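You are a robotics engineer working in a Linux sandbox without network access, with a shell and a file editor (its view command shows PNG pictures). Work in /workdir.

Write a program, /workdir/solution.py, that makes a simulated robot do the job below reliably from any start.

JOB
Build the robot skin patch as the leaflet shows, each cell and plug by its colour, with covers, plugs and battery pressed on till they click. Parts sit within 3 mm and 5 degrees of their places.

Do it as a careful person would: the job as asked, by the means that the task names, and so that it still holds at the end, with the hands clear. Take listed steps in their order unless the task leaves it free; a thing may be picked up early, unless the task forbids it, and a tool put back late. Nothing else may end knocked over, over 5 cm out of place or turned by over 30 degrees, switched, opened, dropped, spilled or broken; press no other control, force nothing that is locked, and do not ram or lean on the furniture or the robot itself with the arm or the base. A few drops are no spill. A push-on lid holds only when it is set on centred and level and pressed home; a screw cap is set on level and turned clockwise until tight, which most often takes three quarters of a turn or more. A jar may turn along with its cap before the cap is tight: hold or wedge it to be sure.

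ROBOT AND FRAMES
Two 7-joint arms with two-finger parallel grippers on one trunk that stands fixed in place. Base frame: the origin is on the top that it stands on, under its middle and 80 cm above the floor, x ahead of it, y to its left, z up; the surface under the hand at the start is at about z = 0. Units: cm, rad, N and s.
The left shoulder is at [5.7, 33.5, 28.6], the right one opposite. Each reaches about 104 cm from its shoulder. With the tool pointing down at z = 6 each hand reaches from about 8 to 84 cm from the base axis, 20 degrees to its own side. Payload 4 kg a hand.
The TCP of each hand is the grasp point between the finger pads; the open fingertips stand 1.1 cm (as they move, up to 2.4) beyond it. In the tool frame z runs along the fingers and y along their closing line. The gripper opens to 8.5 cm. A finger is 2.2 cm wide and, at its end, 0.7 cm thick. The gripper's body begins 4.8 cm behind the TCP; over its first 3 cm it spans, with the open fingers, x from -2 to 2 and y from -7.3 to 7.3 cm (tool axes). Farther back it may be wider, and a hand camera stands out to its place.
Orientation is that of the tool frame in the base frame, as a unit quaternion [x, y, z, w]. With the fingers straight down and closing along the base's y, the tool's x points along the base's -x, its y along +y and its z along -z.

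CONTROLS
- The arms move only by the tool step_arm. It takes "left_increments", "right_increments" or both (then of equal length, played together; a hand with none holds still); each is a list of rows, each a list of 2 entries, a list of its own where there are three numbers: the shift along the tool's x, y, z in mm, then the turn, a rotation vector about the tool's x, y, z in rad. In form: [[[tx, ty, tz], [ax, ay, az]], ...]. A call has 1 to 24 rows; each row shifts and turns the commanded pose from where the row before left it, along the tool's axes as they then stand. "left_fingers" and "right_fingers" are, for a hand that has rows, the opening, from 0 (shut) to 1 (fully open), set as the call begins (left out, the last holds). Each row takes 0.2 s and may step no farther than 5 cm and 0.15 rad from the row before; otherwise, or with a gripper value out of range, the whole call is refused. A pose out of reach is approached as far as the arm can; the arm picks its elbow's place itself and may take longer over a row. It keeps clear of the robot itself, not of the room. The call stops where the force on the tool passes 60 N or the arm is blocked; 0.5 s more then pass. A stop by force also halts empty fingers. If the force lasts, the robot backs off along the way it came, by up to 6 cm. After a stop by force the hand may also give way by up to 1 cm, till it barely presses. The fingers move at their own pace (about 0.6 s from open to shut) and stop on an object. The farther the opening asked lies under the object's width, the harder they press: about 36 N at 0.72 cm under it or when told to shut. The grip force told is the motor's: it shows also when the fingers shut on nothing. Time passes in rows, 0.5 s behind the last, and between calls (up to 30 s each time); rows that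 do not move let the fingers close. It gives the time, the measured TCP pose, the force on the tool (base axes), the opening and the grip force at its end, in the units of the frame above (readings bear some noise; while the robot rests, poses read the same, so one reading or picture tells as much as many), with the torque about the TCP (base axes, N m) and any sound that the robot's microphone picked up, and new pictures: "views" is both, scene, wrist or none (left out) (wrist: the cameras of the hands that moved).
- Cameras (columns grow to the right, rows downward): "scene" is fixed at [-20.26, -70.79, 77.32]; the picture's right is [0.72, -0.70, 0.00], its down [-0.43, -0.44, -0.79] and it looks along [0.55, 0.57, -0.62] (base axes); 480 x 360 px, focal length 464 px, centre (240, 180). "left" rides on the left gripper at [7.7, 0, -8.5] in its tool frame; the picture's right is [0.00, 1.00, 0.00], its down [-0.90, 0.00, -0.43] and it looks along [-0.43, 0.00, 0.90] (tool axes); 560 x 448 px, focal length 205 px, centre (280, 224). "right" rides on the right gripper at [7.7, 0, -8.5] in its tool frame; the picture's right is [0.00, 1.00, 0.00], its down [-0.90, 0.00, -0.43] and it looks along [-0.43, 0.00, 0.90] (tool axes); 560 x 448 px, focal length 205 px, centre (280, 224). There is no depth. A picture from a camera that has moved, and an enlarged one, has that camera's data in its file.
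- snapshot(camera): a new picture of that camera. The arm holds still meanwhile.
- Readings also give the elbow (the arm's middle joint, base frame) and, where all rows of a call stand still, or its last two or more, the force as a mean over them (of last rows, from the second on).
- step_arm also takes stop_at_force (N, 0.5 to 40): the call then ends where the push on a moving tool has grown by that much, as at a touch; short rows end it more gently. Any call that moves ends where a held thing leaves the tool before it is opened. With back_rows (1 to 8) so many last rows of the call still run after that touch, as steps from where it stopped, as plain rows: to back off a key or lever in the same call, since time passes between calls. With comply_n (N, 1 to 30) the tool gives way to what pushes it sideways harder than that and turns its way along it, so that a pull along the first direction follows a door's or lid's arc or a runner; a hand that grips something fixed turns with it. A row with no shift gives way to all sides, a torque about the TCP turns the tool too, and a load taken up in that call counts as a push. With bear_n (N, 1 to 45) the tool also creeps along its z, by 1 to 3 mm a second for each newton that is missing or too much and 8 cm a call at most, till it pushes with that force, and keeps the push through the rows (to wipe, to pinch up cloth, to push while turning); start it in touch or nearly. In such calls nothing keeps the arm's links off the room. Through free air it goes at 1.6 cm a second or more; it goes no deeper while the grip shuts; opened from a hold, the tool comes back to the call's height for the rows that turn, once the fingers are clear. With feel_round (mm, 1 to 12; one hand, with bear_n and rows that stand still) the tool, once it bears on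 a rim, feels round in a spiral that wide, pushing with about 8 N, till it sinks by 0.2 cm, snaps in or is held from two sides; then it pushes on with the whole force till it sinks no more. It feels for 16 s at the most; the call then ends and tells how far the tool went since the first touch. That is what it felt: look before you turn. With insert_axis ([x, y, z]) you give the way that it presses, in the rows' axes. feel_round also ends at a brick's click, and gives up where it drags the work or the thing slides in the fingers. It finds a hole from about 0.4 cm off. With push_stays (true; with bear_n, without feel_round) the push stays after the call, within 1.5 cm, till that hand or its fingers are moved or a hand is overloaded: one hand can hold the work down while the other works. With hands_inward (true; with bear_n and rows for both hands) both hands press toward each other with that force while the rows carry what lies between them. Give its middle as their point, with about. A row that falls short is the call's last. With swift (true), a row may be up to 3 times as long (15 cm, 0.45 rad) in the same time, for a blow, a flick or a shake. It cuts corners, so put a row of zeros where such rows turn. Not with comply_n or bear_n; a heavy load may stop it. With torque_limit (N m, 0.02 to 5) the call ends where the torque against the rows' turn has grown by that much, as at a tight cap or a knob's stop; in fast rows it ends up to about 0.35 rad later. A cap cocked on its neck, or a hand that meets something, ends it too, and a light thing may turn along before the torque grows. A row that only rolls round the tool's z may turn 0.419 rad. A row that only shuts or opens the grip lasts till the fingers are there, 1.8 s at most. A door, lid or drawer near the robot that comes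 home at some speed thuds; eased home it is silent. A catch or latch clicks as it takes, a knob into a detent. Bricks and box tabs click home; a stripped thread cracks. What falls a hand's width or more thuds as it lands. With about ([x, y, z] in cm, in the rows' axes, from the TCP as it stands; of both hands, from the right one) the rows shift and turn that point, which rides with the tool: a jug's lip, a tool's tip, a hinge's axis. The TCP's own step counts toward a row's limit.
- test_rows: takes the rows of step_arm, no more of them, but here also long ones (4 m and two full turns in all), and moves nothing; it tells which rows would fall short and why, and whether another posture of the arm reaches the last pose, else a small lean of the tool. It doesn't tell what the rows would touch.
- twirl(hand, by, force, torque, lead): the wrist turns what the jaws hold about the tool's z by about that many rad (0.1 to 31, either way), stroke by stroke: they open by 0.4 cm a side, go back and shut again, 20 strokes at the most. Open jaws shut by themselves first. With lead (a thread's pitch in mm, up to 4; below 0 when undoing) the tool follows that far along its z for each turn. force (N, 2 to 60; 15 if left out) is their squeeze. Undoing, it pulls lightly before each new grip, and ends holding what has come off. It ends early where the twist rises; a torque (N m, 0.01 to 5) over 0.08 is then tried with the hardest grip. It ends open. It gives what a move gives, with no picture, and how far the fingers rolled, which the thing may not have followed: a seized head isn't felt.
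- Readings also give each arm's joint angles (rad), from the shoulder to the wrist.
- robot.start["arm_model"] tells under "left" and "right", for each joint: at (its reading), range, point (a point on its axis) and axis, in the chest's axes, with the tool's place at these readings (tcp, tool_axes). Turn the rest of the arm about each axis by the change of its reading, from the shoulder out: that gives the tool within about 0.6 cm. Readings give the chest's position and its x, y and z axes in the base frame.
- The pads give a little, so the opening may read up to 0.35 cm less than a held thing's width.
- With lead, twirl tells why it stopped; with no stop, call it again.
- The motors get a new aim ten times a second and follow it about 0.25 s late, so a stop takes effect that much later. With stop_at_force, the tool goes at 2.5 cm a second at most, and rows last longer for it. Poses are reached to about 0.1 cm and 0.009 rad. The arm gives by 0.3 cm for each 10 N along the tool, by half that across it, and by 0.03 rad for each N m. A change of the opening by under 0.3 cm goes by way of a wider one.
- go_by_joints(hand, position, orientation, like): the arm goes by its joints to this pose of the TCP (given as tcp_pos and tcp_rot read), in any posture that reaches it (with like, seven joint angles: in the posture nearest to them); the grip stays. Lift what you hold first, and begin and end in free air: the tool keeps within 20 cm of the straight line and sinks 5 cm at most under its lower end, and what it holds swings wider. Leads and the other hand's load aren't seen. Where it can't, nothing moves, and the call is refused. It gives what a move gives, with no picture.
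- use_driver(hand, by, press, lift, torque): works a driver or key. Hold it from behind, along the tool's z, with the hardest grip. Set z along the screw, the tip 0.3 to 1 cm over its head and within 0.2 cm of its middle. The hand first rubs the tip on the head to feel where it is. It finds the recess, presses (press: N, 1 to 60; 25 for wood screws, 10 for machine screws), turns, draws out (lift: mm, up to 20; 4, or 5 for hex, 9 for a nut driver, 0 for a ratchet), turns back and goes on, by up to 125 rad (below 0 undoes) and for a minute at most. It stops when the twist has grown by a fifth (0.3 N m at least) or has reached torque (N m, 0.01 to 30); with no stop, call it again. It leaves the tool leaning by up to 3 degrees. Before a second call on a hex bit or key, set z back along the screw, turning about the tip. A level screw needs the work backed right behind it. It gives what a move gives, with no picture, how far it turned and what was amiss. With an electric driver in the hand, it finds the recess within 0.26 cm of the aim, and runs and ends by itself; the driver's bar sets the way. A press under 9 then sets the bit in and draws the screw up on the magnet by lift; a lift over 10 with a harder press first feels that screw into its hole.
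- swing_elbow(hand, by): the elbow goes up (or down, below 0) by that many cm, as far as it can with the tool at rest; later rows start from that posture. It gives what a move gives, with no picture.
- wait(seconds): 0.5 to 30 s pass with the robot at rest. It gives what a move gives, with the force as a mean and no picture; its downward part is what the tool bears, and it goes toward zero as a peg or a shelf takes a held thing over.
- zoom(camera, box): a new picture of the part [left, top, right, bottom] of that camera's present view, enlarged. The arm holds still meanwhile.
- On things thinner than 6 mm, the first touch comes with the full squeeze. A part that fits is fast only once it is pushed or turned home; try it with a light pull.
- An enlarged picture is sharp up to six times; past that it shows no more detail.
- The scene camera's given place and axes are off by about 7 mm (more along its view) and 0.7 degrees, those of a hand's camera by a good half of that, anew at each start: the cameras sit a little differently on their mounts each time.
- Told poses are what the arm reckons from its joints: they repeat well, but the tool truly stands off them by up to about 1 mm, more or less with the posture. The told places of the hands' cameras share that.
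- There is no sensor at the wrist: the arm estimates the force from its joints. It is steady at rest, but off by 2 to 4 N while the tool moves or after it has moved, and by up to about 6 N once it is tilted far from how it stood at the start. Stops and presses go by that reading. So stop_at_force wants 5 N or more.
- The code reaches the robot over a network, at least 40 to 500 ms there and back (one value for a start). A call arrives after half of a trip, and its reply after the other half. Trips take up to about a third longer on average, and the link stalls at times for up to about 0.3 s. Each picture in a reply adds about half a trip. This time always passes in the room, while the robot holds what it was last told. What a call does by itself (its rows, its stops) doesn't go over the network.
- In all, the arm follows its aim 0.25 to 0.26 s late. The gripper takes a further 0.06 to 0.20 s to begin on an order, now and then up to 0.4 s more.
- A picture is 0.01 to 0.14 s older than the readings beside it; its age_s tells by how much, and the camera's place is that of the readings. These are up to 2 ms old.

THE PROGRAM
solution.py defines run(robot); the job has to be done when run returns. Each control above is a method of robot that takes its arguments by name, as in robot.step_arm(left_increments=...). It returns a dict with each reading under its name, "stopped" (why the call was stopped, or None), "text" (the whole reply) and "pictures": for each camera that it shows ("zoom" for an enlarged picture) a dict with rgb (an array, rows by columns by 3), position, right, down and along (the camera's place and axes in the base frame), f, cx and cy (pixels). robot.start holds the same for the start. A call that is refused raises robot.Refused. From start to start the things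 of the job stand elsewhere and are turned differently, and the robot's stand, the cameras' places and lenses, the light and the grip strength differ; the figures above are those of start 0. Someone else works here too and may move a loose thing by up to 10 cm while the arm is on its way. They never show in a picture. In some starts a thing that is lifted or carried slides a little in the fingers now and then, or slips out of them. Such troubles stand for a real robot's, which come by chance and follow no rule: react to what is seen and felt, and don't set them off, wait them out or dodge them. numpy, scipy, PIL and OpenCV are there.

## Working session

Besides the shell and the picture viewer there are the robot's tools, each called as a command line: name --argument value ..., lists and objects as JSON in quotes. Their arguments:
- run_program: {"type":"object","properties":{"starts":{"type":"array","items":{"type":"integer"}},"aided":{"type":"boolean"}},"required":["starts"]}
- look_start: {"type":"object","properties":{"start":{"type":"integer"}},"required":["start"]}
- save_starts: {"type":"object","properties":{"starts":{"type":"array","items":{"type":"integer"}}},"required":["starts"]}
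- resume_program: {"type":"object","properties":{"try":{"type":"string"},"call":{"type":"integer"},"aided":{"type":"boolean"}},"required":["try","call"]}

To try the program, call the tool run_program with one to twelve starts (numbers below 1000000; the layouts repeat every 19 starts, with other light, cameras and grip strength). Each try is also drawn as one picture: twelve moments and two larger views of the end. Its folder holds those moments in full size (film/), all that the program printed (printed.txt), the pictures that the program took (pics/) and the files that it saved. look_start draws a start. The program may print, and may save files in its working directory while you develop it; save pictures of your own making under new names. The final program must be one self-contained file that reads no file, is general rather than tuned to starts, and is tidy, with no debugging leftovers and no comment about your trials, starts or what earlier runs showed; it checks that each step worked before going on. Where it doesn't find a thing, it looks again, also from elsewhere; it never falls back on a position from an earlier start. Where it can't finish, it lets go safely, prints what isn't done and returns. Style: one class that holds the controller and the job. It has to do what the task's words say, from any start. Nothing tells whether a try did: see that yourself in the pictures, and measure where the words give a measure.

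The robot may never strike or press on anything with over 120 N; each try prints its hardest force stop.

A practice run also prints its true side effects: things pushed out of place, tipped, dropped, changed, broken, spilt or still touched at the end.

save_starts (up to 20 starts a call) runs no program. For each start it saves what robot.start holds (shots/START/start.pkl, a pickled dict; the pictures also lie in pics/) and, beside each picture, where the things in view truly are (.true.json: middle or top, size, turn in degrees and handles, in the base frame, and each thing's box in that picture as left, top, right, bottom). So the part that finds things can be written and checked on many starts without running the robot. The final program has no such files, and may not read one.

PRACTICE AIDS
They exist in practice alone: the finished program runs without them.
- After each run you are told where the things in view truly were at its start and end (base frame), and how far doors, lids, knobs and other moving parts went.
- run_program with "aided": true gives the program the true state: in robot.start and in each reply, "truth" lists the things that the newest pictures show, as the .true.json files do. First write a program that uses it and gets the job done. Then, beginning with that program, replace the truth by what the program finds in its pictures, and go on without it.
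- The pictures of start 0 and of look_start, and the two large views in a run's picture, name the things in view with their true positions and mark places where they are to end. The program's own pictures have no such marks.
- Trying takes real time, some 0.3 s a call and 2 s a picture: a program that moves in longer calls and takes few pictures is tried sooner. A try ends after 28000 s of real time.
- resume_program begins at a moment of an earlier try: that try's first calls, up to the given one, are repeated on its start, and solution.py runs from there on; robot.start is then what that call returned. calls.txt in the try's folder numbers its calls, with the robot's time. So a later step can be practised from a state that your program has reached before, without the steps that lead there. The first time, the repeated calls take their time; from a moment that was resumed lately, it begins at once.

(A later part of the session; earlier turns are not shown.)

View /workdir/v.png

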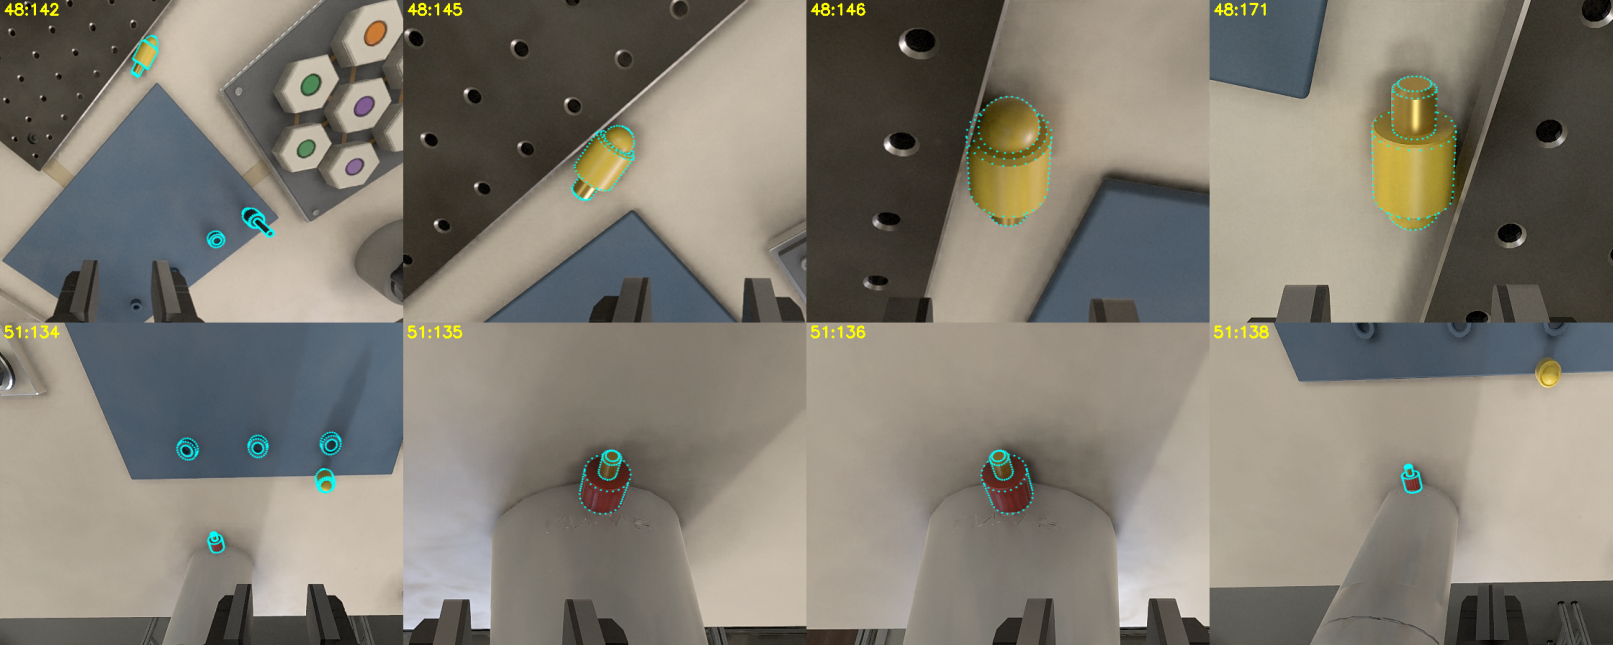

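```bash
cd /workdir && wc -l src/*.py && cat src/a_geom.py src/b_view.py
```

```text
   182 src/a_geom.py
   151 src/b_view.py
   105 src/c_parts.py
    19 src/chaos.py
    19 src/collect.py
   279 src/d_find.py
   261 src/e_plan.py
    75 src/exp1.py
    66 src/exp2.py
    80 src/exp3.py
    47 src/exp4.py
    34 src/expx.py
   144 src/f_ctrl.py
   423 src/g_job.py
    68 src/z_dev.py
  1953 total
from functools import lru_cache
from itertools import permutations, product, repeat
from types import SimpleNamespace as Record

import cv2
import numpy as np
from scipy.ndimage import binary_fill_holes, gaussian_filter1d
from scipy.optimize import least_squares
from scipy.spatial.transform import Rotation

UP = np.array([0.0, 0.0, 1.0])


# ---------------------------------------------------------------- poses (4 x 4, cm)

def pose(xyz=(0, 0, 0), turn=(0, 0, 0)):
    """A pose from a place and a rotation vector."""
    T = np.eye(4)
    T[:3, :3] = cv2.Rodrigues(np.array(turn, float))[0]
    T[:3, 3] = xyz
    return T


def spin(angle):
    return pose(turn=(0, 0, angle))


def lean(angle):
    return pose(turn=(0, angle, 0))


def shifted(T, by):
    return pose(by) @ T


def inv(T):
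    out = np.eye(4)
    out[:3, :3] = T[:3, :3].T
    out[:3, 3] = -T[:3, :3].T @ T[:3, 3]
    return out


def apply(T, points):
    return np.asarray(points, float) @ T[:3, :3].T + T[:3, 3]


def turn_of(T):
    return Rotation.from_matrix(T[:3, :3]).as_rotvec()


def gap(A, B):
    """Distance and angle between two poses."""
    return np.linalg.norm(A[:3, 3] - B[:3, 3]), np.linalg.norm(turn_of(inv(A) @ B))


def between(A, B, share):
    T = A @ pose(turn=share * turn_of(inv(A) @ B))
    T[:3, 3] += share * (B[:3, 3] - A[:3, 3])
    return T


def swing(a, b):
    """The shortest turn from the direction a to the direction b."""
    axis = np.cross(a, b)
    return pose(turn=unit(axis) * np.arctan2(np.linalg.norm(axis), np.dot(a, b)))


def unit(v):
    v = np.asarray(v, float)
    return v / np.maximum(np.linalg.norm(v, axis=-1, keepdims=True), 1e-9)


def tool_down(xyz, heading, tilt=0.0):
    """The tool pointing down with its camera toward heading; a positive tilt lowers the camera."""
    return pose(xyz) @ spin(heading) @ lean(tilt) @ pose(turn=(np.pi, 0, 0))


# ---------------------------------------------------------------- shapes

def ngon(radius, n=40, phase=0.0):
    a = phase + 2 * np.pi * np.arange(n) / n
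    return radius * np.c_[np.cos(a), np.sin(a)]


def hexagon(across):
    """A hexagon with flats that face along x."""
    return ngon(across / np.sqrt(3), 6, np.pi / 6)


def keyed(width, length, cut):
    """A rectangle with its (+x, +y) corner cut off."""
    x, y = width / 2, length / 2
    return np.array([[-x, -y], [x, -y], [x, y - cut], [x - cut, y], [-x, y]])


def rectangle(width, length):
    return np.array([[-1, -1], [1, -1], [1, 1], [-1, 1]]) * [width / 2, length / 2]


def at_height(outline, z):
    return np.c_[outline, np.full(len(outline), z)]


def edge_samples(starts, ends, side1, side2, smooth, spacing):
    """Rows of point, direction, the two faces' normals and whether the edge shows only as an outline."""
    rows = []
    for a, b, n1, n2 in zip(starts, ends, side1, side2):
        count = max(1, int(np.linalg.norm(b - a) / spacing))
        points = a + ((np.arange(count) + 0.5) / count)[:, None] * (b - a)
        rows.append(np.c_[points, np.tile(np.r_[unit(b - a), n1, n2, smooth], (count, 1))])
    return np.vstack(rows)


def mark(outline, z, spacing=0.15):
    """The edge of a flat mark on an upward face."""
    ring = at_height(outline, z)
    ups = np.tile(UP, (len(ring), 1))
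    return edge_samples(ring, np.roll(ring, -1, 0), ups, ups, 0, spacing)


def underside(outline, z):
    """The edge of a flat mark on a downward face."""
    return moved_edges(mark(outline, -z), lean(np.pi))


def solid(*rings, spacing=0.15, dome=None):
    """A convex solid from (outline, height) rings, bottom first; rings from index dome on are rounded."""
    rings = [at_height(outline, z) for outline, z in rings]
    n = len(rings[0])
    bands = [unit(np.cross(np.roll(a, -1, 0) - a, b - a)) for a, b in zip(rings, rings[1:])]
    faces = [np.tile(-UP, (n, 1))] + bands + [np.tile(UP, (n, 1))]
    edges = [edge_samples(ring, np.roll(ring, -1, 0), faces[k], faces[k + 1], dome is not None and k >= dome, spacing)
             for k, ring in enumerate(rings)]
    edges += [edge_samples(a, b, band, np.roll(band, 1, 0), n > 8, spacing)
              for a, b, band in zip(rings, rings[1:], bands) if np.linalg.norm(b[0] - a[0]) > spacing]
    normals = np.vstack([-UP] + bands + [UP])
    anchors = np.vstack([rings[0][0]] + rings[:-1] + [rings[-1][0]])
    corners = np.vstack(rings)
    middle = (corners.min(0) + corners.max(0)) / 2
    return Record(edges=np.vstack(edges), normals=normals, offsets=(normals * anchors).sum(1), corners=corners,
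                  middle=middle, radius=np.linalg.norm(corners - middle, axis=1).max())


def shell(inner, outer, height):
    """The walls between two outlines."""
    quads = np.stack([inner, outer, np.roll(outer, -1, 0), np.roll(inner, -1, 0)], 1)
    return [solid((quad, 0), (quad, height), spacing=9) for quad in quads]


def shape(solids, marks=(), walls=None):
    """A model of solids and marks. In a hollow one, the walls and not the solids hide its own edges."""
    return Record(solids=solids, walls=walls or solids, edges=np.vstack([s.edges for s in solids] + list(marks)))


def moved_edges(edges, T):
    out = edges.copy()
    out[:, :12] = (edges[:, :12].reshape(-1, 4, 3) @ T[:3, :3].T).reshape(-1, 12)
    out[:, :3] += T[:3, 3]
    return out


def moved_shape(model, T):
    solids = []
    for s in model.solids:
        normals = s.normals @ T[:3, :3].T
        solids.append(Record(normals=normals, offsets=s.offsets + normals @ T[:3, 3], middle=apply(T, s.middle), radius=s.radius))
    return Record(solids=solids, edges=moved_edges(model.edges, T))


def hidden(points, eye, blockers, margin):
    """Which points have one of the blockers, (pose, solids) pairs grown by margin, between them and the eye."""
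    out, ways = np.zeros(len(points), bool), unit(eye - points)
    for T, solids in blockers:
        for s in solids:
            offset = T[:3, :3] @ s.middle + T[:3, 3] - eye
            near = np.flatnonzero((ways @ offset) ** 2 > offset @ offset - (s.radius + 2 * abs(margin)) ** 2)
            if len(near):
                normals = T[:3, :3] @ s.normals.T
                depth, rate = s.offsets + margin - (points[near] - T[:3, 3]) @ normals, (eye - points[near]) @ normals
                t = depth / np.where(np.abs(rate) < 1e-9, 1e-9, rate)
                out[near] |= np.where(rate < 0, t, 0).max(1, initial=0) < np.where(rate >= 0, t, 1).min(1, initial=1)
    return out


# ---------------------------------------------------------------- pictures

HUES = {"red": (-18, 11, 0.4), "orange": (12, 34, 0.4), "yellow": (37, 65, 0.36), "green": (105, 168, 0.28),
        "teal": (176, 199, 0.45), "blue": (202, 235, 0.25), "purple": (243, 290, 0.28)}


def camera_pose(picture):
    return pose(picture["position"], Rotation.from_matrix(np.c_[picture["right"], picture["down"], picture["along"]]).as_rotvec())


def white_of(rgb):
    """The colour of the bright table top in this picture."""
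    pixels = rgb[::4, ::4].reshape(-1, 3).astype(np.float32)
    dimmest = pixels.min(1)
    low, high = np.percentile(dimmest, [75, 92])
    return np.median(pixels[(dimmest >= low) & (dimmest <= high)], 0)


def make_view(picture, T, hand, white):
    """A picture with its camera's pose, the hand that stands in the way as (pose, solids) pairs, and masks of the colours in it."""
    tones = picture["rgb"].astype(np.float32)
    slope = np.linalg.norm(gaussian_filter1d(cv2.blur(tones, (1, 3))[::8], 1.0, axis=1, order=1), axis=2)
    grain = 3.5 * np.percentile(slope / np.sqrt(tones[::8].mean(2) + 20), 40) + 0.02
    hue, purity, value = cv2.split(cv2.cvtColor(cv2.blur(tones, (3, 3)) / white, cv2.COLOR_RGB2HSV))
    masks = {name: ((hue - low) % 360 < high - low) & (purity > least) & (purity * value > 0.07) for name, (low, high, least) in HUES.items()}
    masks.update(black=(value < 0.45) & (purity * value < 0.085), white=(value > 0.4) & (purity < 0.2))
    return Record(tones=tones, grain=grain, masks=masks, paleness=value * (1 - purity), pose=T, back=inv(T), eye=T[:3, 3],
                  f=picture["f"], centre=np.array([picture["cx"], picture["cy"]]), hand=hand, cut_out=False)


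def cut_out(view, colours):
    """The view with nothing in it but the outlines of these colours."""
    mask = binary_fill_holes(np.any([view.masks[colour] for colour in colours], 0))
    return Record(**{**vars(view), "tones": np.float32(100) * np.dstack([mask] * 3), "grain": 1.0, "cut_out": True})


def project(view, points):
    q = apply(view.back, points)
    return view.centre + view.f * q[..., :2] / np.maximum(q[..., 2:], 1e-3)


def on_level(view, pixels, z):
    """Where the rays through these pixels meet the height z."""
    pixels = np.asarray(pixels, float)
    rays = np.concatenate([(pixels - view.centre) / view.f, np.ones(pixels.shape[:-1] + (1,))], -1) @ view.pose[:3, :3].T
    return view.eye + rays * (z - view.eye[2]) / np.minimum(rays[..., 2:], -1e-3)


def sample(image, pixels):
    grid = (pixels - 0.5).astype(np.float32)
    return cv2.remap(image, grid[..., 0], grid[..., 1], cv2.INTER_LINEAR, borderMode=cv2.BORDER_REPLICATE)


def inside(view, pixels, border=3):
    return ((pixels > border) & (pixels < np.array(view.tones.shape[1::-1]) - border)).all(-1)


def scan_edges(view, model, T, reach, blockers):
    """Looks across each visible edge of the model for the picture's edges, up to reach cm away."""
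    edges = moved_edges(model.edges, T)
    sight = unit(view.eye - edges[:, :3])
    facing1, facing2 = (edges[:, 6:9] * sight).sum(1) > 0, (edges[:, 9:12] * sight).sum(1) > 0
    shown = np.where((edges[:, 12] > 0) | view.cut_out, facing1 != facing2, facing1 | facing2)
    shown &= inside(view, project(view, edges[:, :3])) & (np.abs((edges[:, 3:6] * sight).sum(1)) < 0.97)
    index = np.flatnonzero(shown)
    P = edges[index, :3]
    behind = P - 8 * view.cut_out * sight[index]
    index = index[~(hidden(behind, view.eye, [(T, model.walls)], -0.01) | hidden(P, view.eye, view.hand + blockers, 0.08))]
    if len(index) < 8:
        return None
    P, along = edges[index, :3], edges[index, 3:6]
    pixels = project(view, P)
    along = unit(project(view, P + 0.01 * along) - pixels)
    across = along[:, ::-1] * [1, -1]
    scale = view.f / np.median(apply(view.back, P)[:, 2])
    half = int(reach * scale) + 4
    steps = np.arange(-half, half + 1.0)
    lines = pixels[:, None] + steps[None, :, None] * across[:, None]
    stride = max(1.0, 0.03 * scale)
    profile = sum(sample(view.tones, lines + k * stride * along[:, None]) for k in (-1, 0, 1)) / 3
    slope = np.linalg.norm(gaussian_filter1d(profile, 1.0, axis=1, order=1), axis=2)
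    before, here, after = slope[:, :-2], slope[:, 1:-1], slope[:, 2:]
    contrast = here / np.sqrt(profile[:, 1:-1].mean(2) + 20)
    peaks = np.where((here > before) & (here >= after), contrast, 0)
    offsets = steps[1:-1] + 0.5 * (before - after) / np.minimum(before - 2 * here + after, -1e-9)
    best = np.argsort(-peaks, axis=1)[:, :6]
    strength = np.take_along_axis(peaks, best, 1)
    floor = view.grain
    weights = strength ** 2 / (strength ** 2 + floor ** 2) * (0.5 + 0.5 * strength / (strength + 5 * floor))
    places = (pixels * across).sum(1)[:, None] + np.take_along_axis(np.clip(offsets, -half, half), best, 1)
    return Record(view=view, index=index, points=model.edges[index, :3], across=across, places=places,
                  weights=weights, scale=scale)


def misses(scan, T):
    """How far, in cm, each found edge lies from the model's edge at pose T."""
    return (scan.places - (project(scan.view, apply(T, scan.points)) * scan.across).sum(1)[:, None]) / scan.scale


def support(scans, T):
    """The share of the model's visible edges that the pictures confirm."""
    return np.mean([(s.weights * np.exp(-0.5 * (misses(s, T) / (0.01 + 0.6 / s.scale)) ** 2)).max(1).mean() for s in scans])


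def settle(scans, T, widths, prior, stiffness):
    """Moves the pose onto the found edges, matching them within ever smaller widths."""
    for width in widths:
        H = np.zeros((6, 6))
        g = np.zeros(6)
        for s in scans:
            sigma = max(width, 0.006 + 0.45 / s.scale)
            miss = misses(s, T)
            share = s.weights * np.exp(-0.5 * (miss / sigma) ** 2)
            share /= share.sum(1, keepdims=True) + 0.15
            P = apply(T, s.points)
            q = apply(s.view.back, P)
            slope = np.c_[s.across, -(s.across * q[:, :2]).sum(1) / q[:, 2]] * (s.view.f / s.scale / q[:, 2:])
            slope = slope @ s.view.back[:3, :3]
            J = np.c_[slope, np.cross(P - T[:3, 3], slope)] / (3 * sigma)
            H += J.T @ (J * share.sum(1)[:, None])
            g += J.T @ (share * miss).sum(1) / (3 * sigma)
        off = np.r_[prior[:3, 3] - T[:3, 3], cv2.Rodrigues(prior[:3, :3] @ T[:3, :3].T)[0].ravel()]
        step = np.linalg.solve(H + stiffness, g + stiffness @ off)
        T = pose(T[:3, 3] + step[:3], step[3:]) @ pose(-T[:3, 3]) @ T
    return T


def leeway(shift, turn, axes=np.eye(4)):
    """How firmly a fit keeps to its prior: the spreads of place and turn along the given axes."""
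    R = np.kron(np.eye(2), axes[:3, :3])
    return R @ np.diag(1 / np.r_[np.ones(3) * shift, np.ones(3) * turn] ** 2) @ R.T


def fit(views, model, T, reach, stiffness, blockers=(), prior=None):
    """The model's pose near T that best fits the pictures' edges, and how well it does."""
    prior = T if prior is None else prior
    for span in (reach, reach / 2.5, reach / 6):
        scans = [s for s in (scan_edges(v, model, T, 1.5 * span + 0.05, list(blockers)) for v in views) if s]
        if not scans:
            return T, 0.0
        T = settle(scans, T, np.geomspace(span / 2, span / 10, 6), prior, stiffness)
    T = settle(scans, T, [0] * 4, prior, stiffness)
    return T, support(scans, T)


def evidence(views, model, T, blockers=()):
    """How much the pictures speak for the model at T: unlike a fit's score, it grows with the number of edges confirmed."""
    scans = [s for s in (scan_edges(v, model, T, 0.15, list(blockers)) for v in views) if s]
    return sum((support([s], T) - 0.25) * len(s.index) for s in scans)
```

```bash
cd /workdir && cat src/c_parts.py
```

```text
# ---------------------------------------------------------------- the kit (a part's origin is under its middle)

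DECK, WALLS, MAT = 1.42, 2.0, 0.6
SEATS = np.vstack([[0, 0], ngon(5.6, 6)]) + [-4.0, 0]
HUB_POCKET, BATTERY_POCKET = np.array([9.2, 2.79]), np.array([9.2, -6.78])
SOCKETS = {"red": (-3.64, 0.49), "yellow": (-0.21, 0.57), "black": (3.23, 0.7)}
CELL_COLOURS = ("green", "orange", "purple")
PLATE = rectangle(24.3, 18.3)
POCKETS = [hexagon(3.85) + seat for seat in SEATS] + [rectangle(4.9, 11.8) + HUB_POCKET, rectangle(5.3, 3.9) + BATTERY_POCKET]


@lru_cache(maxsize=None)
def rod(radius, low, high, bevel=0.0):
    rings = [(ngon(radius, 24), low), (ngon(radius, 24), high - bevel)]
    return solid(*rings, *([(ngon(radius - bevel, 24), high)] if bevel else []))


def trace(a, b, trim):
    """The two long edges of a copper trace from a to b, without its ends."""
    edges = mark(rectangle(np.linalg.norm(b - a) - 2 * trim, 0.41), 0, 0.2)
    return moved_edges(edges[np.abs(edges[:, 3]) > 0.5], pose([*(a + b) / 2, 0], [0, 0, np.arctan2(*(b - a)[::-1])]))


def side_hold(width, heading, length, low, high):
    """A pair of upright faces for the fingers, this far apart, this long and between these heights."""
    return Record(width=width, frame=pose([0, 0, (low + high) / 2], [0, 0, heading]), size=(length, high - low), pitches=np.arange(-19, 21) * np.pi / 20)


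def end_hold(length):
    """The two ends of a round part."""
    return Record(width=length, frame=pose([0, 0, length / 2], [np.pi / 2, 0, 0]), size=(0, 0.6), pitches=[0])


def make_kind(name, colour, model, holds, order, clicks=False, entry=0.5):
    """A kind of part, with the ways to hold it, the best first.
    order is the number of turns that leave it the same, and entry how far it sinks from first touch to home."""
    corners, middle = np.vstack([s.corners for s in model.solids]), holds[0].frame[:3, 3]
    return Record(name=name, colour=colour, model=model, corners=corners, holds=holds, order=order, clicks=clicks,
                  entry=entry, middle=middle, radius=np.linalg.norm(corners[:, :2], axis=1).max(), height=corners[:, 2].max(),
                  body=min(model.solids, key=lambda s: np.linalg.norm(s.middle - middle)))


def make_plug(colour, pin, radius, *top):
    solids = [solid((ngon(pin - 0.1, 24), 0), (ngon(pin, 24), 0.1), (ngon(pin, 24), 1.0)), rod(radius, 1.0, 2.72, 0.1), *top]
    holds = [side_hold(1.7, 0, 0, 1.0, 2.62), end_hold(solids[-1].corners[:, 2].max())]
    return make_kind(colour + " plug", colour, shape(solids), holds, 24, True, 1.0)


CELL_SHAPE = shape([solid((hexagon(2.81), 0), (hexagon(3.01), 0.1), (hexagon(3.01), 1.385), (hexagon(2.81), 1.485)),
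                    rod(0.76, 1.485, 1.83, 0.1)], [mark(ngon(0.145, 8) + dot, 1.485) for dot in ngon(1.153, 6)])
CELL_HOLDS = [side_hold(3.0, np.pi / 2, 1.74, 0.1, 1.39), side_hold(3.4, 0, 0, 0.1, 1.39)]
CELLS = {colour: make_kind(colour + " cell", colour, CELL_SHAPE, CELL_HOLDS, 6) for colour in CELL_COLOURS}
COVER_HOLE = ngon(0.905, 80)  # many points, since the hole's depth alone tells which way up a cover lies
COVER_SHAPE = shape([solid((hexagon(4.19), 0), (hexagon(4.19), 1.72), (hexagon(3.95), 1.845))],
                    [mark(COVER_HOLE, 1.845), underside(COVER_HOLE, 1.59), underside(hexagon(3.89), 0)],
                    shell(hexagon(3.9), hexagon(4.19), 1.72))
COVER = make_kind("cover", "white", COVER_SHAPE, [side_hold(4.16, np.pi / 2, 2.4, 0, 1.72), side_hold(4.75, 0, 0, 0, 1.72)], 6, True, 1.5)
HUB = make_kind("hub", "white", shape([solid((keyed(4.0, 10.88, 0.9), 0), (keyed(4.0, 10.88, 0.9), 1.69))],
                                      [mark(ngon(r, 30) + [0, y], 1.69) for y, mouth in SOCKETS.values() for r in (1.265, mouth)]),
                [side_hold(4.0, np.pi / 2, 9.0, 0, 1.69)], 1)
BATTERY = make_kind("battery", "teal", shape([solid((keyed(4.43, 3.02, 0.9), 0), (keyed(4.43, 3.02, 0.9), 1.86))]),
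                    [side_hold(3.0, 0, 2.6, 0, 1.86), side_hold(4.4, np.pi / 2, 1.2, 0, 1.86)], 1, True)
PLUGS = {"red": make_plug("red", 0.34, 0.87),
         "yellow": make_plug("yellow", 0.43, 0.85, solid(*[(ngon(0.61 * np.cos(a), 24), 2.8 + 0.61 * np.sin(a))
                                                           for a in np.linspace(-0.13, 1.4, 6)], dome=1)),
         "black": make_plug("black", 0.52, 0.85, rod(0.33, 2.72, 5.72))}
HOLDER = make_kind("holder", "blue", shape([rod(0.9, 0, 0.84)], [mark(ngon(0.53, 24), 0.84)]), [side_hold(1.8, 0, 0, 0, 0.84)], 24)
KINDS = [HUB, COVER, BATTERY, *CELLS.values(), PLUGS["black"], PLUGS["red"], PLUGS["yellow"], HOLDER]
CARRIER = shape([], [mark(ngon(0.81, 20) + spot, 0) for spot in [*SEATS, HUB_POCKET, BATTERY_POCKET]]
                + [mark(ngon(0.178, 6) + seat + dot, 0) for seat in SEATS for dot in ngon(1.148, 6)]
                + [trace(a, b, 2.15) for k, a in enumerate(SEATS) for b in SEATS[:k] if np.linalg.norm(a - b) < 6]
                + [trace(SEATS[1] + [2.2, 0], np.array([6.4, 0]), 0), trace(HUB_POCKET - [0, 1], HUB_POCKET - [0, 5], 0)])


def leaflet_steps(seat_colours):
    """The leaflet's steps in order, each a list of slots: a kind of part and its pose on the carrier."""
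    steps = [[(CELLS[colour], [*seat, 0]) for seat, colour in zip(SEATS, seat_colours)],
             [(COVER, [*seat, 0]) for seat in SEATS],
             [(HUB, [*HUB_POCKET, 0])],
             [(PLUGS[colour], [*(HUB_POCKET + [0, y]), 0.69]) for colour, (y, _) in SOCKETS.items()],
             [(BATTERY, [*BATTERY_POCKET, 0])]]
    return [[Record(kind=kind, pose=pose(xyz), filled=False, tries=0) for kind, xyz in step] for step in steps]


def rests(kind, level):
    """The turns in which a part may rest upright (level 1), on its side (0) or upside down (-1)."""
    if level == 0:
        return [spin(k * np.pi / 6) @ lean(np.pi / 2) @ spin(side * np.pi / 2) for k in range(12) for side in range(4 if kind.order == 1 else 1)]
    count = {1: 12, 6: 3, 24: 1}[kind.order]
    return [spin(2 * np.pi * k / count / kind.order) @ lean(np.arccos(level)) for k in range(count)]


def level_of(T):
    return round(T[2, 2] / 1.41)


def set_on(kind, turn, spot):
    """The pose of a part so turned that rests on the spot."""
    return shifted(turn, spot - np.r_[apply(turn, kind.middle)[:2], apply(turn, kind.corners)[:, 2].min()])


def middle_of(part):
    return apply(part.pose, part.kind.middle)
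```

```bash
cd /workdir && cat src/d_find.py
```

```text
# ---------------------------------------------------------------- finding things

WORK_AREA, PLAN_CELL = np.array([[2.0, -78.0], [60.0, 78.0]]), 0.125


def plan_of(view, z):
    """The view seen from straight above: a grid of places at height z and the pixel that shows each."""
    height, width = view.tones.shape[:2]
    reach = on_level(view, [[0, 0], [width, 0], [0, height], [width, height]], z)[:, :2]
    low, high = np.clip([reach.min(0), reach.max(0)], *WORK_AREA)
    places = np.stack(np.meshgrid(*[np.arange(a, b + 1, PLAN_CELL) for a, b in zip(low, high)], [z]), -1)[:, :, 0]
    pixels = project(view, places)
    return Record(view=view, places=places, pixels=pixels, shown=inside(view, pixels, 0))


def silhouette(view, things):
    """The mask of the picture that (pose, solids) pairs cover."""
    mask = np.zeros(view.tones.shape[:2], np.uint8)
    for T, solids in things:
        for s in solids:
            corners = apply(T, s.corners)
            if apply(view.back, corners)[:, 2].min() > 1:
                cv2.fillConvexPoly(mask, cv2.convexHull(np.round(project(view, corners) - 0.5).astype(np.int32)), 1)
    return mask > 0


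def bodies(parts):
    return [(part.pose, part.kind.model.solids) for part in parts]


def from_above(plan, image):
    return sample(image.astype(np.float32), plan.pixels) * plan.shown


def ring(inner, outer):
    steps = np.arange(-int(outer / PLAN_CELL), int(outer / PLAN_CELL) + 1) * PLAN_CELL
    distance = np.hypot(*np.meshgrid(steps, steps))
    return ((distance >= inner) & (distance <= outer)).astype(np.uint8)


def ring_mean(image, inner, outer):
    return cv2.filter2D(image, -1, ring(inner, outer) / ring(inner, outer).sum(), borderType=cv2.BORDER_CONSTANT)


def dents(plan, radius):
    """How much darker than their surroundings the dark patches under this radius are."""
    level = cv2.blur(sample(plan.view.tones.max(2), plan.pixels), (3, 3)) + 5
    return 1 - level / cv2.morphologyEx(level, cv2.MORPH_CLOSE, ring(0, radius))


def peaks(plan, response, least):
    """The places of the response's peaks, the highest first."""
    response = cv2.GaussianBlur(response, (0, 0), 1.5)
    found = (response > least) & (response >= cv2.dilate(response, np.ones((15, 15))))
    return list(plan.places[found][np.argsort(-response[found])])


def blobs(plan, image, radius, least):
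    """The middles of round patches of about this radius."""
    return peaks(plan, ring_mean(image, 0, radius) - 0.7 * ring_mean(image, radius + 0.4, radius + 1.0), least)


def colour_share(view, points, *colours):
    """For each of the points, how far the picture has one of these colours there."""
    return sum(sample(view.masks[colour].astype(np.float32), project(view, points)[None])[0] for colour in colours)


def patches_of(part):
    """What a known part puts into a picture that may be taken for a part: (colour, pose, solids)."""
    patches = [(part.kind.colour, part.pose, part.kind.model.solids)]
    if part.kind is COVER:
        patches += [(colour, part.pose, [rod(1.0, 1.8, 1.85)]) for colour in ("hole", "black")]
    if part.kind is HUB:
        patches += [(colour, part.pose @ pose([0, y, 0]), [rod(1.4, 1.6, 1.7)]) for own, (y, _) in SOCKETS.items() for colour in (own, "hole")]
    return patches


def outlined(plan):
    """Where the picture has edges."""
    tones = cv2.GaussianBlur(sample(plan.view.tones, plan.pixels), (0, 0), 1)
    return np.linalg.norm(np.gradient(tones, axis=(0, 1)), axis=(0, 3)) > 2.5 * plan.view.grain * np.sqrt(tones.mean(2) + 20)


def hunches(kind, plan, patches, ground, thorough):
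    """The spots in the picture, apart from the known patches, that may be such a part; each with the poses that its look suggests."""
    view, suggested = plan.view, []
    free = lambda *colours: from_above(plan, ~silhouette(view, view.hand + [patch[1:] for patch in patches if patch[0] in colours]))
    fresh = lambda colour: from_above(plan, view.masks[colour]) * free(colour)
    on_ground = lambda spot: np.r_[spot[:2], ground(spot)]
    if kind is HUB:
        pairs = product(blobs(plan, fresh("red"), 1.25, 0.4), blobs(plan, fresh("yellow"), 1.25, 0.4))
        return [(yellow, [pose(on_ground(yellow), [0, 0, np.arctan2(*(yellow - red)[1::-1]) - np.pi / 2])])
                for red, yellow in pairs if abs(np.linalg.norm(yellow - red) - 3.43) < 0.7]
    if kind is COVER:
        paleness = ring_mean(from_above(plan, view.paleness), 0, 0.3)
        rim = cv2.erode(paleness, ring(1.3, 1.5))
        holes = peaks(plan, (1 - ring_mean(paleness, 0, 0.4) / (rim + 0.01)) * (rim > 0.3) * free("hole"), 0.1)
        background = cv2.medianBlur(np.uint8(100 * paleness.clip(0, 2)), 75) / 100
        spots = holes[:8] + blobs(plan, fresh("white") * (np.abs(paleness - background) > 0.1), 1.5, 0.45)
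        if thorough:
            pale = ring_mean(fresh("white"), 0, 2.2) > 0.4
            suggested = [(spot, []) for spot in peaks(plan, ring_mean(outlined(plan) * free("white", *HUES), 0, 2.3) * pale, 0.4)[:5]]
    elif kind is HOLDER:
        blue = np.maximum(fresh("blue"), fresh("black")) * free("white")
        spots = peaks(plan, ring_mean(dents(plan, 0.5) * blue, 0, 1.0) * (ring_mean(blue, 0, 1.5) > 0.7), 0.07)
    elif kind.colour == "black":
        spots = blobs(plan, fresh("black") * (dents(plan, 1.5) > 0.3), 0.9, 0.3)
        suggested = [(pin, [set_on(kind, turn, on_ground(pin) + 1.3 * turn[:3, 2]) for turn in rests(kind, 0)])
                     for pin in blobs(plan, fresh("yellow"), 0.45, 0.4)[:4]]
    else:
        spots = blobs(plan, fresh(kind.colour), *((0.9, 0.4) if kind in PLUGS.values() else (1.6, 0.45)))
    return suggested + [(spot, []) for spot in spots[:10]]


def witnesses(views, point, radius, concealed=2):
    """The views, nearest first, that show all within the radius of the point; the hand may conceal so many sixths of the rim."""
    rim = point + at_height(ngon(radius, 6), 0)
    clear = [v for v in views if inside(v, project(v, rim)).all() and hidden(rim, v.eye, v.hand, 0).sum() <= concealed]
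    return sorted(clear, key=lambda v: np.linalg.norm(v.eye - point))


def likeness(views, T, body, others, *colours):
    """The share of the near side of a solid at T that the pictures show in these colours."""
    points, shares = apply(T, body.middle + 0.75 * (body.corners - body.middle)), []
    for view in views:
        distances = np.linalg.norm(points - view.eye, axis=1)
        near = (distances <= np.median(distances)) & ~hidden(points, view.eye, view.hand, 0)
        shares += list((colour_share(view, points, *colours) * ~hidden(points, view.eye, others, 0))[near])
    return np.mean(shares or [0])


def plausible(kind, views, T, score, others):
    """Whether a fit is good enough, and the part's colours are where it has them; a plug that doesn't stand shows its brass pin."""
    doubtful = kind.colour in ("white", "black") and T[2, 2] < 0.93
    if level_of(T) < 1 and kind in PLUGS.values():
        if likeness(views, T, kind.model.solids[0], others, "yellow", "orange") < 0.15:
            return False
        doubtful = doubtful and likeness(views, T, kind.model.solids[0], others, "yellow") < 0.4
    if score < (0.25 if kind is HOLDER else 0.46 if doubtful else 0.34) or not -0.8 < apply(T, kind.corners)[:, 2].min() < 5.5:
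        return False
    return likeness(views, T, kind.body, others, kind.colour) > 0.35


def best_fit(kind, views, poses, others):
    """The part at the best of these poses, once each is fitted: first to the outline of its colour, then to all edges."""
    loosely = leeway([1, 1, 0.03], 0.005) if kind is HOLDER else leeway([1, 1, 0.5], 0.2)
    stages = [views[:2]] if kind.colour in ("white", "black", "blue") else []
    if kind.colour not in ("white", "blue"):
        stages.append([cut_out(view, [kind.colour] + ["yellow"] * (kind in PLUGS.values())) for view in views[:2]])
    rough = [T for stage in stages
             for T, _ in sorted((fit(stage, kind.model, T, 1.0, loosely, others) for T in poses), key=lambda f: -f[1])[:3]]
    parts = [Record(kind=kind, pose=T, score=score, real=plausible(kind, views, T, score, others), evidence=evidence(views, kind.model, T, others))
             for T, score in (fit(views, kind.model, T, 0.35, loosely, others) for T in rough)]
    return max(parts, key=lambda part: (part.real, part.evidence))


def recognise(kind, views, spot, guesses, others, ground, thorough):
    """The part of this kind that the views show on the spot, or None. If thorough, it may also have fallen over or lean on something."""
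    def with_landed(poses):
        rises = [(ground(points) - points[:, 2]).max() for points in (apply(T, kind.model.edges[:, :3]) for T in poses)]
        return poses + [shifted(T, rise * UP) for T, rise in zip(poses, rises) if thorough and abs(rise) > 0.5]

    resting = lambda level: with_landed([set_on(kind, turn, np.r_[spot[:2], ground(spot)]) for turn in rests(kind, level)])
    leaning = lambda: with_landed([pose(middle_of(best), turn) @ pose(-middle_of(best)) @ best.pose for turn in at_height(ngon(0.45, 6), 0)])
    best = best_fit(kind, views, with_landed(guesses) + resting(1), others)
    for poses in [lambda: resting(0)] * (thorough or kind.colour in ("red", "yellow")) + [lambda: resting(-1), leaning] * thorough:
        if not best.real or best.score < 0.55:
            other = best_fit(kind, views, poses(), others)
            if (other.real, other.evidence) > (best.real, 1.15 * best.evidence):
                best = other
    if kind in PLUGS.values():
        best.pose = best.pose @ spin(np.arctan2(best.pose[2, 1], best.pose[2, 0]))
    elif thorough:
        other = best_fit(kind, views, [best.pose @ pose(kind.height * UP, turn) for turn in np.pi * np.eye(3)[:2]], others)
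        best = max(best, other, key=lambda part: (part.real, part.evidence))
    return best if best.real else None


def distance_to(part, point):
    return np.linalg.norm((middle_of(part) - point)[:2])


def find_parts(views, known, expected, wanted, niches, marks, ground):
    """The parts that two or more of the views show, besides the known ones and the flat marks. Expected parts are tried first.
    Kinds of which fewer than the wanted ones are then known are searched for once more: in their niches, and thoroughly."""
    plans, found = [plan_of(view, 2.2) for view in views], []
    same_kind = lambda kind: [part for part in known + found if part.kind is kind]
    short = lambda kind: len(same_kind(kind)) < sum(other is kind for other in wanted)
    taken = lambda kind, point: any(np.linalg.norm(middle_of(part) - point) < 1.4 for part in same_kind(kind))

    def consider(kind, point, guesses, thorough, within=np.inf):
        seen_by = witnesses(views, point, 1.5)[:3]
        if len(seen_by) > 1 and not taken(kind, point):
            part = recognise(kind, seen_by, point, guesses, bodies(known + found), ground, thorough)
            if part and distance_to(part, point) < within and not taken(kind, middle_of(part)):
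                found.append(part)

    def scan(kind, thorough):
        for plan in plans:
            if not thorough or short(kind):
                for point, guesses in hunches(kind, plan, marks + [patch for part in known + found for patch in patches_of(part)], ground, thorough):
                    if any(view is plan.view for view in witnesses(views, point, 1.5)[:2]):
                        consider(kind, point, guesses, thorough)

    for part in sorted(expected, key=lambda part: part.kind is HOLDER):
        consider(part.kind, middle_of(part), [part.pose], part.kind is not HOLDER)
    for kind in KINDS:
        scan(kind, False)
    for part in niches:
        if short(part.kind):
            consider(part.kind, middle_of(part), [part.pose], False, part.kind.radius / 3)
    for kind in KINDS:
        scan(kind, True)
    return found


def find_mats(views):
    """The outlines of the blue mats."""
    points = []
    for plan in (plan_of(view, MAT) for view in views):
        blue = ring_mean(from_above(plan, plan.view.masks["blue"]), 0, 0.5) > 0.9
        points.append(plan.places[blue][:, :2])
    grid = np.zeros(np.ceil(np.ptp(WORK_AREA, axis=0) / 0.25).astype(int) + 8, np.uint8)
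    grid[tuple(((np.vstack(points) - WORK_AREA[0]) / 0.25).round().astype(int).T)] = 1
    outlines = []
    for contour in cv2.findContours(grid, cv2.RETR_EXTERNAL, cv2.CHAIN_APPROX_SIMPLE)[0]:
        if cv2.contourArea(contour) * 0.25 ** 2 > 100:
            middle, size, angle = cv2.minAreaRect(contour)
            outlines.append(WORK_AREA[0] + 0.25 * cv2.boxPoints((middle, np.add(size, 3.2).tolist(), angle))[:, ::-1])
    return outlines


def carrier_hunches(view):
    """Carrier poses that put the seats on a flower of seven coloured patches."""
    plan = plan_of(view, DECK + 0.5)
    coloured = from_above(plan, np.any([view.masks[colour] for colour in CELL_COLOURS], 0))
    spots = np.array(peaks(plan, ring_mean(coloured, 0, 0.8) + ring_mean(coloured, 0, 1.6), 0.8)).reshape(-1, 3)[:, :2] @ [1, 1j]
    best, poses = 4.5, []
    for centre, petal in permutations(spots, 2):
        if abs(abs(petal - centre) - 5.6) < 0.9:
            flower = np.r_[0, np.exp(1j * (np.angle(petal - centre) + np.arange(6) * np.pi / 3))] * 5.6
            distances = np.abs(centre + flower[:, None] - spots)
            matched = distances.min(1) < 1.2
            score = matched.sum() - distances.min(1)[matched].mean()
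            if score > best:
                ours, theirs = flower[matched], spots[distances.argmin(1)[matched]]
                turn = np.exp(1j * np.angle(np.vdot(ours - ours.mean(), theirs - theirs.mean())))
                middle = theirs.mean() - turn * ours.mean()
                best, poses = score, [pose([middle.real, middle.imag, DECK], [0, 0, angle]) @ pose([*-SEATS[0], 0])
                                      for angle in np.angle(turn * flower[1:])]
    return poses


def sight_carrier(view, model, guesses=()):
    """The carrier's pose as this view alone shows it, or None."""
    fits = [fit([view], model, T, 0.8, leeway([1, 1, 0.5], [0.02, 0.02, 0.1])) for T in (*carrier_hunches(view), *guesses)]
    best = max((T for T, score in fits if score > 0.4), key=lambda T: evidence([view], model, T), default=None)
    return None if best is None else fit([view], model, best, 0.3, leeway(1, 0.1))[0]


def seat_colours(views, carrier):
    share = lambda spot, colour: sum(colour_share(v, spot + at_height(ngon(0.45, 12), 0), colour).sum() for v in witnesses(views, spot, 0.8))
    return [max(CELL_COLOURS, key=lambda colour: share(spot, colour)) for spot in apply(carrier, at_height(SEATS, 0))]


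def calibrate(views, sightings):
    """The camera's correction and the level carrier pose that agree best with the carrier as each view shows it."""
    spots = at_height(np.vstack([SEATS, HUB_POCKET, BATTERY_POCKET]), 0)
    start = pose([*sightings[0][:2, 3], DECK], turn_of(sightings[0]) * UP)
    unpack = lambda x: (pose(x[:3], x[3:6]), start @ pose([x[6], x[7], 0], [0, 0, x[8]]))

    def residuals(x):
        correction, carrier = unpack(x)
        misfits = [apply(v.pose @ correction @ v.back @ T, spots) - apply(carrier, spots) for v, T in zip(views, sightings)]
        return np.r_[np.ravel(misfits) / 0.06, x[:3] / 0.4, x[3:6] / 0.008]

    return unpack(least_squares(residuals, np.zeros(9), loss="soft_l1", f_scale=2).x)
```

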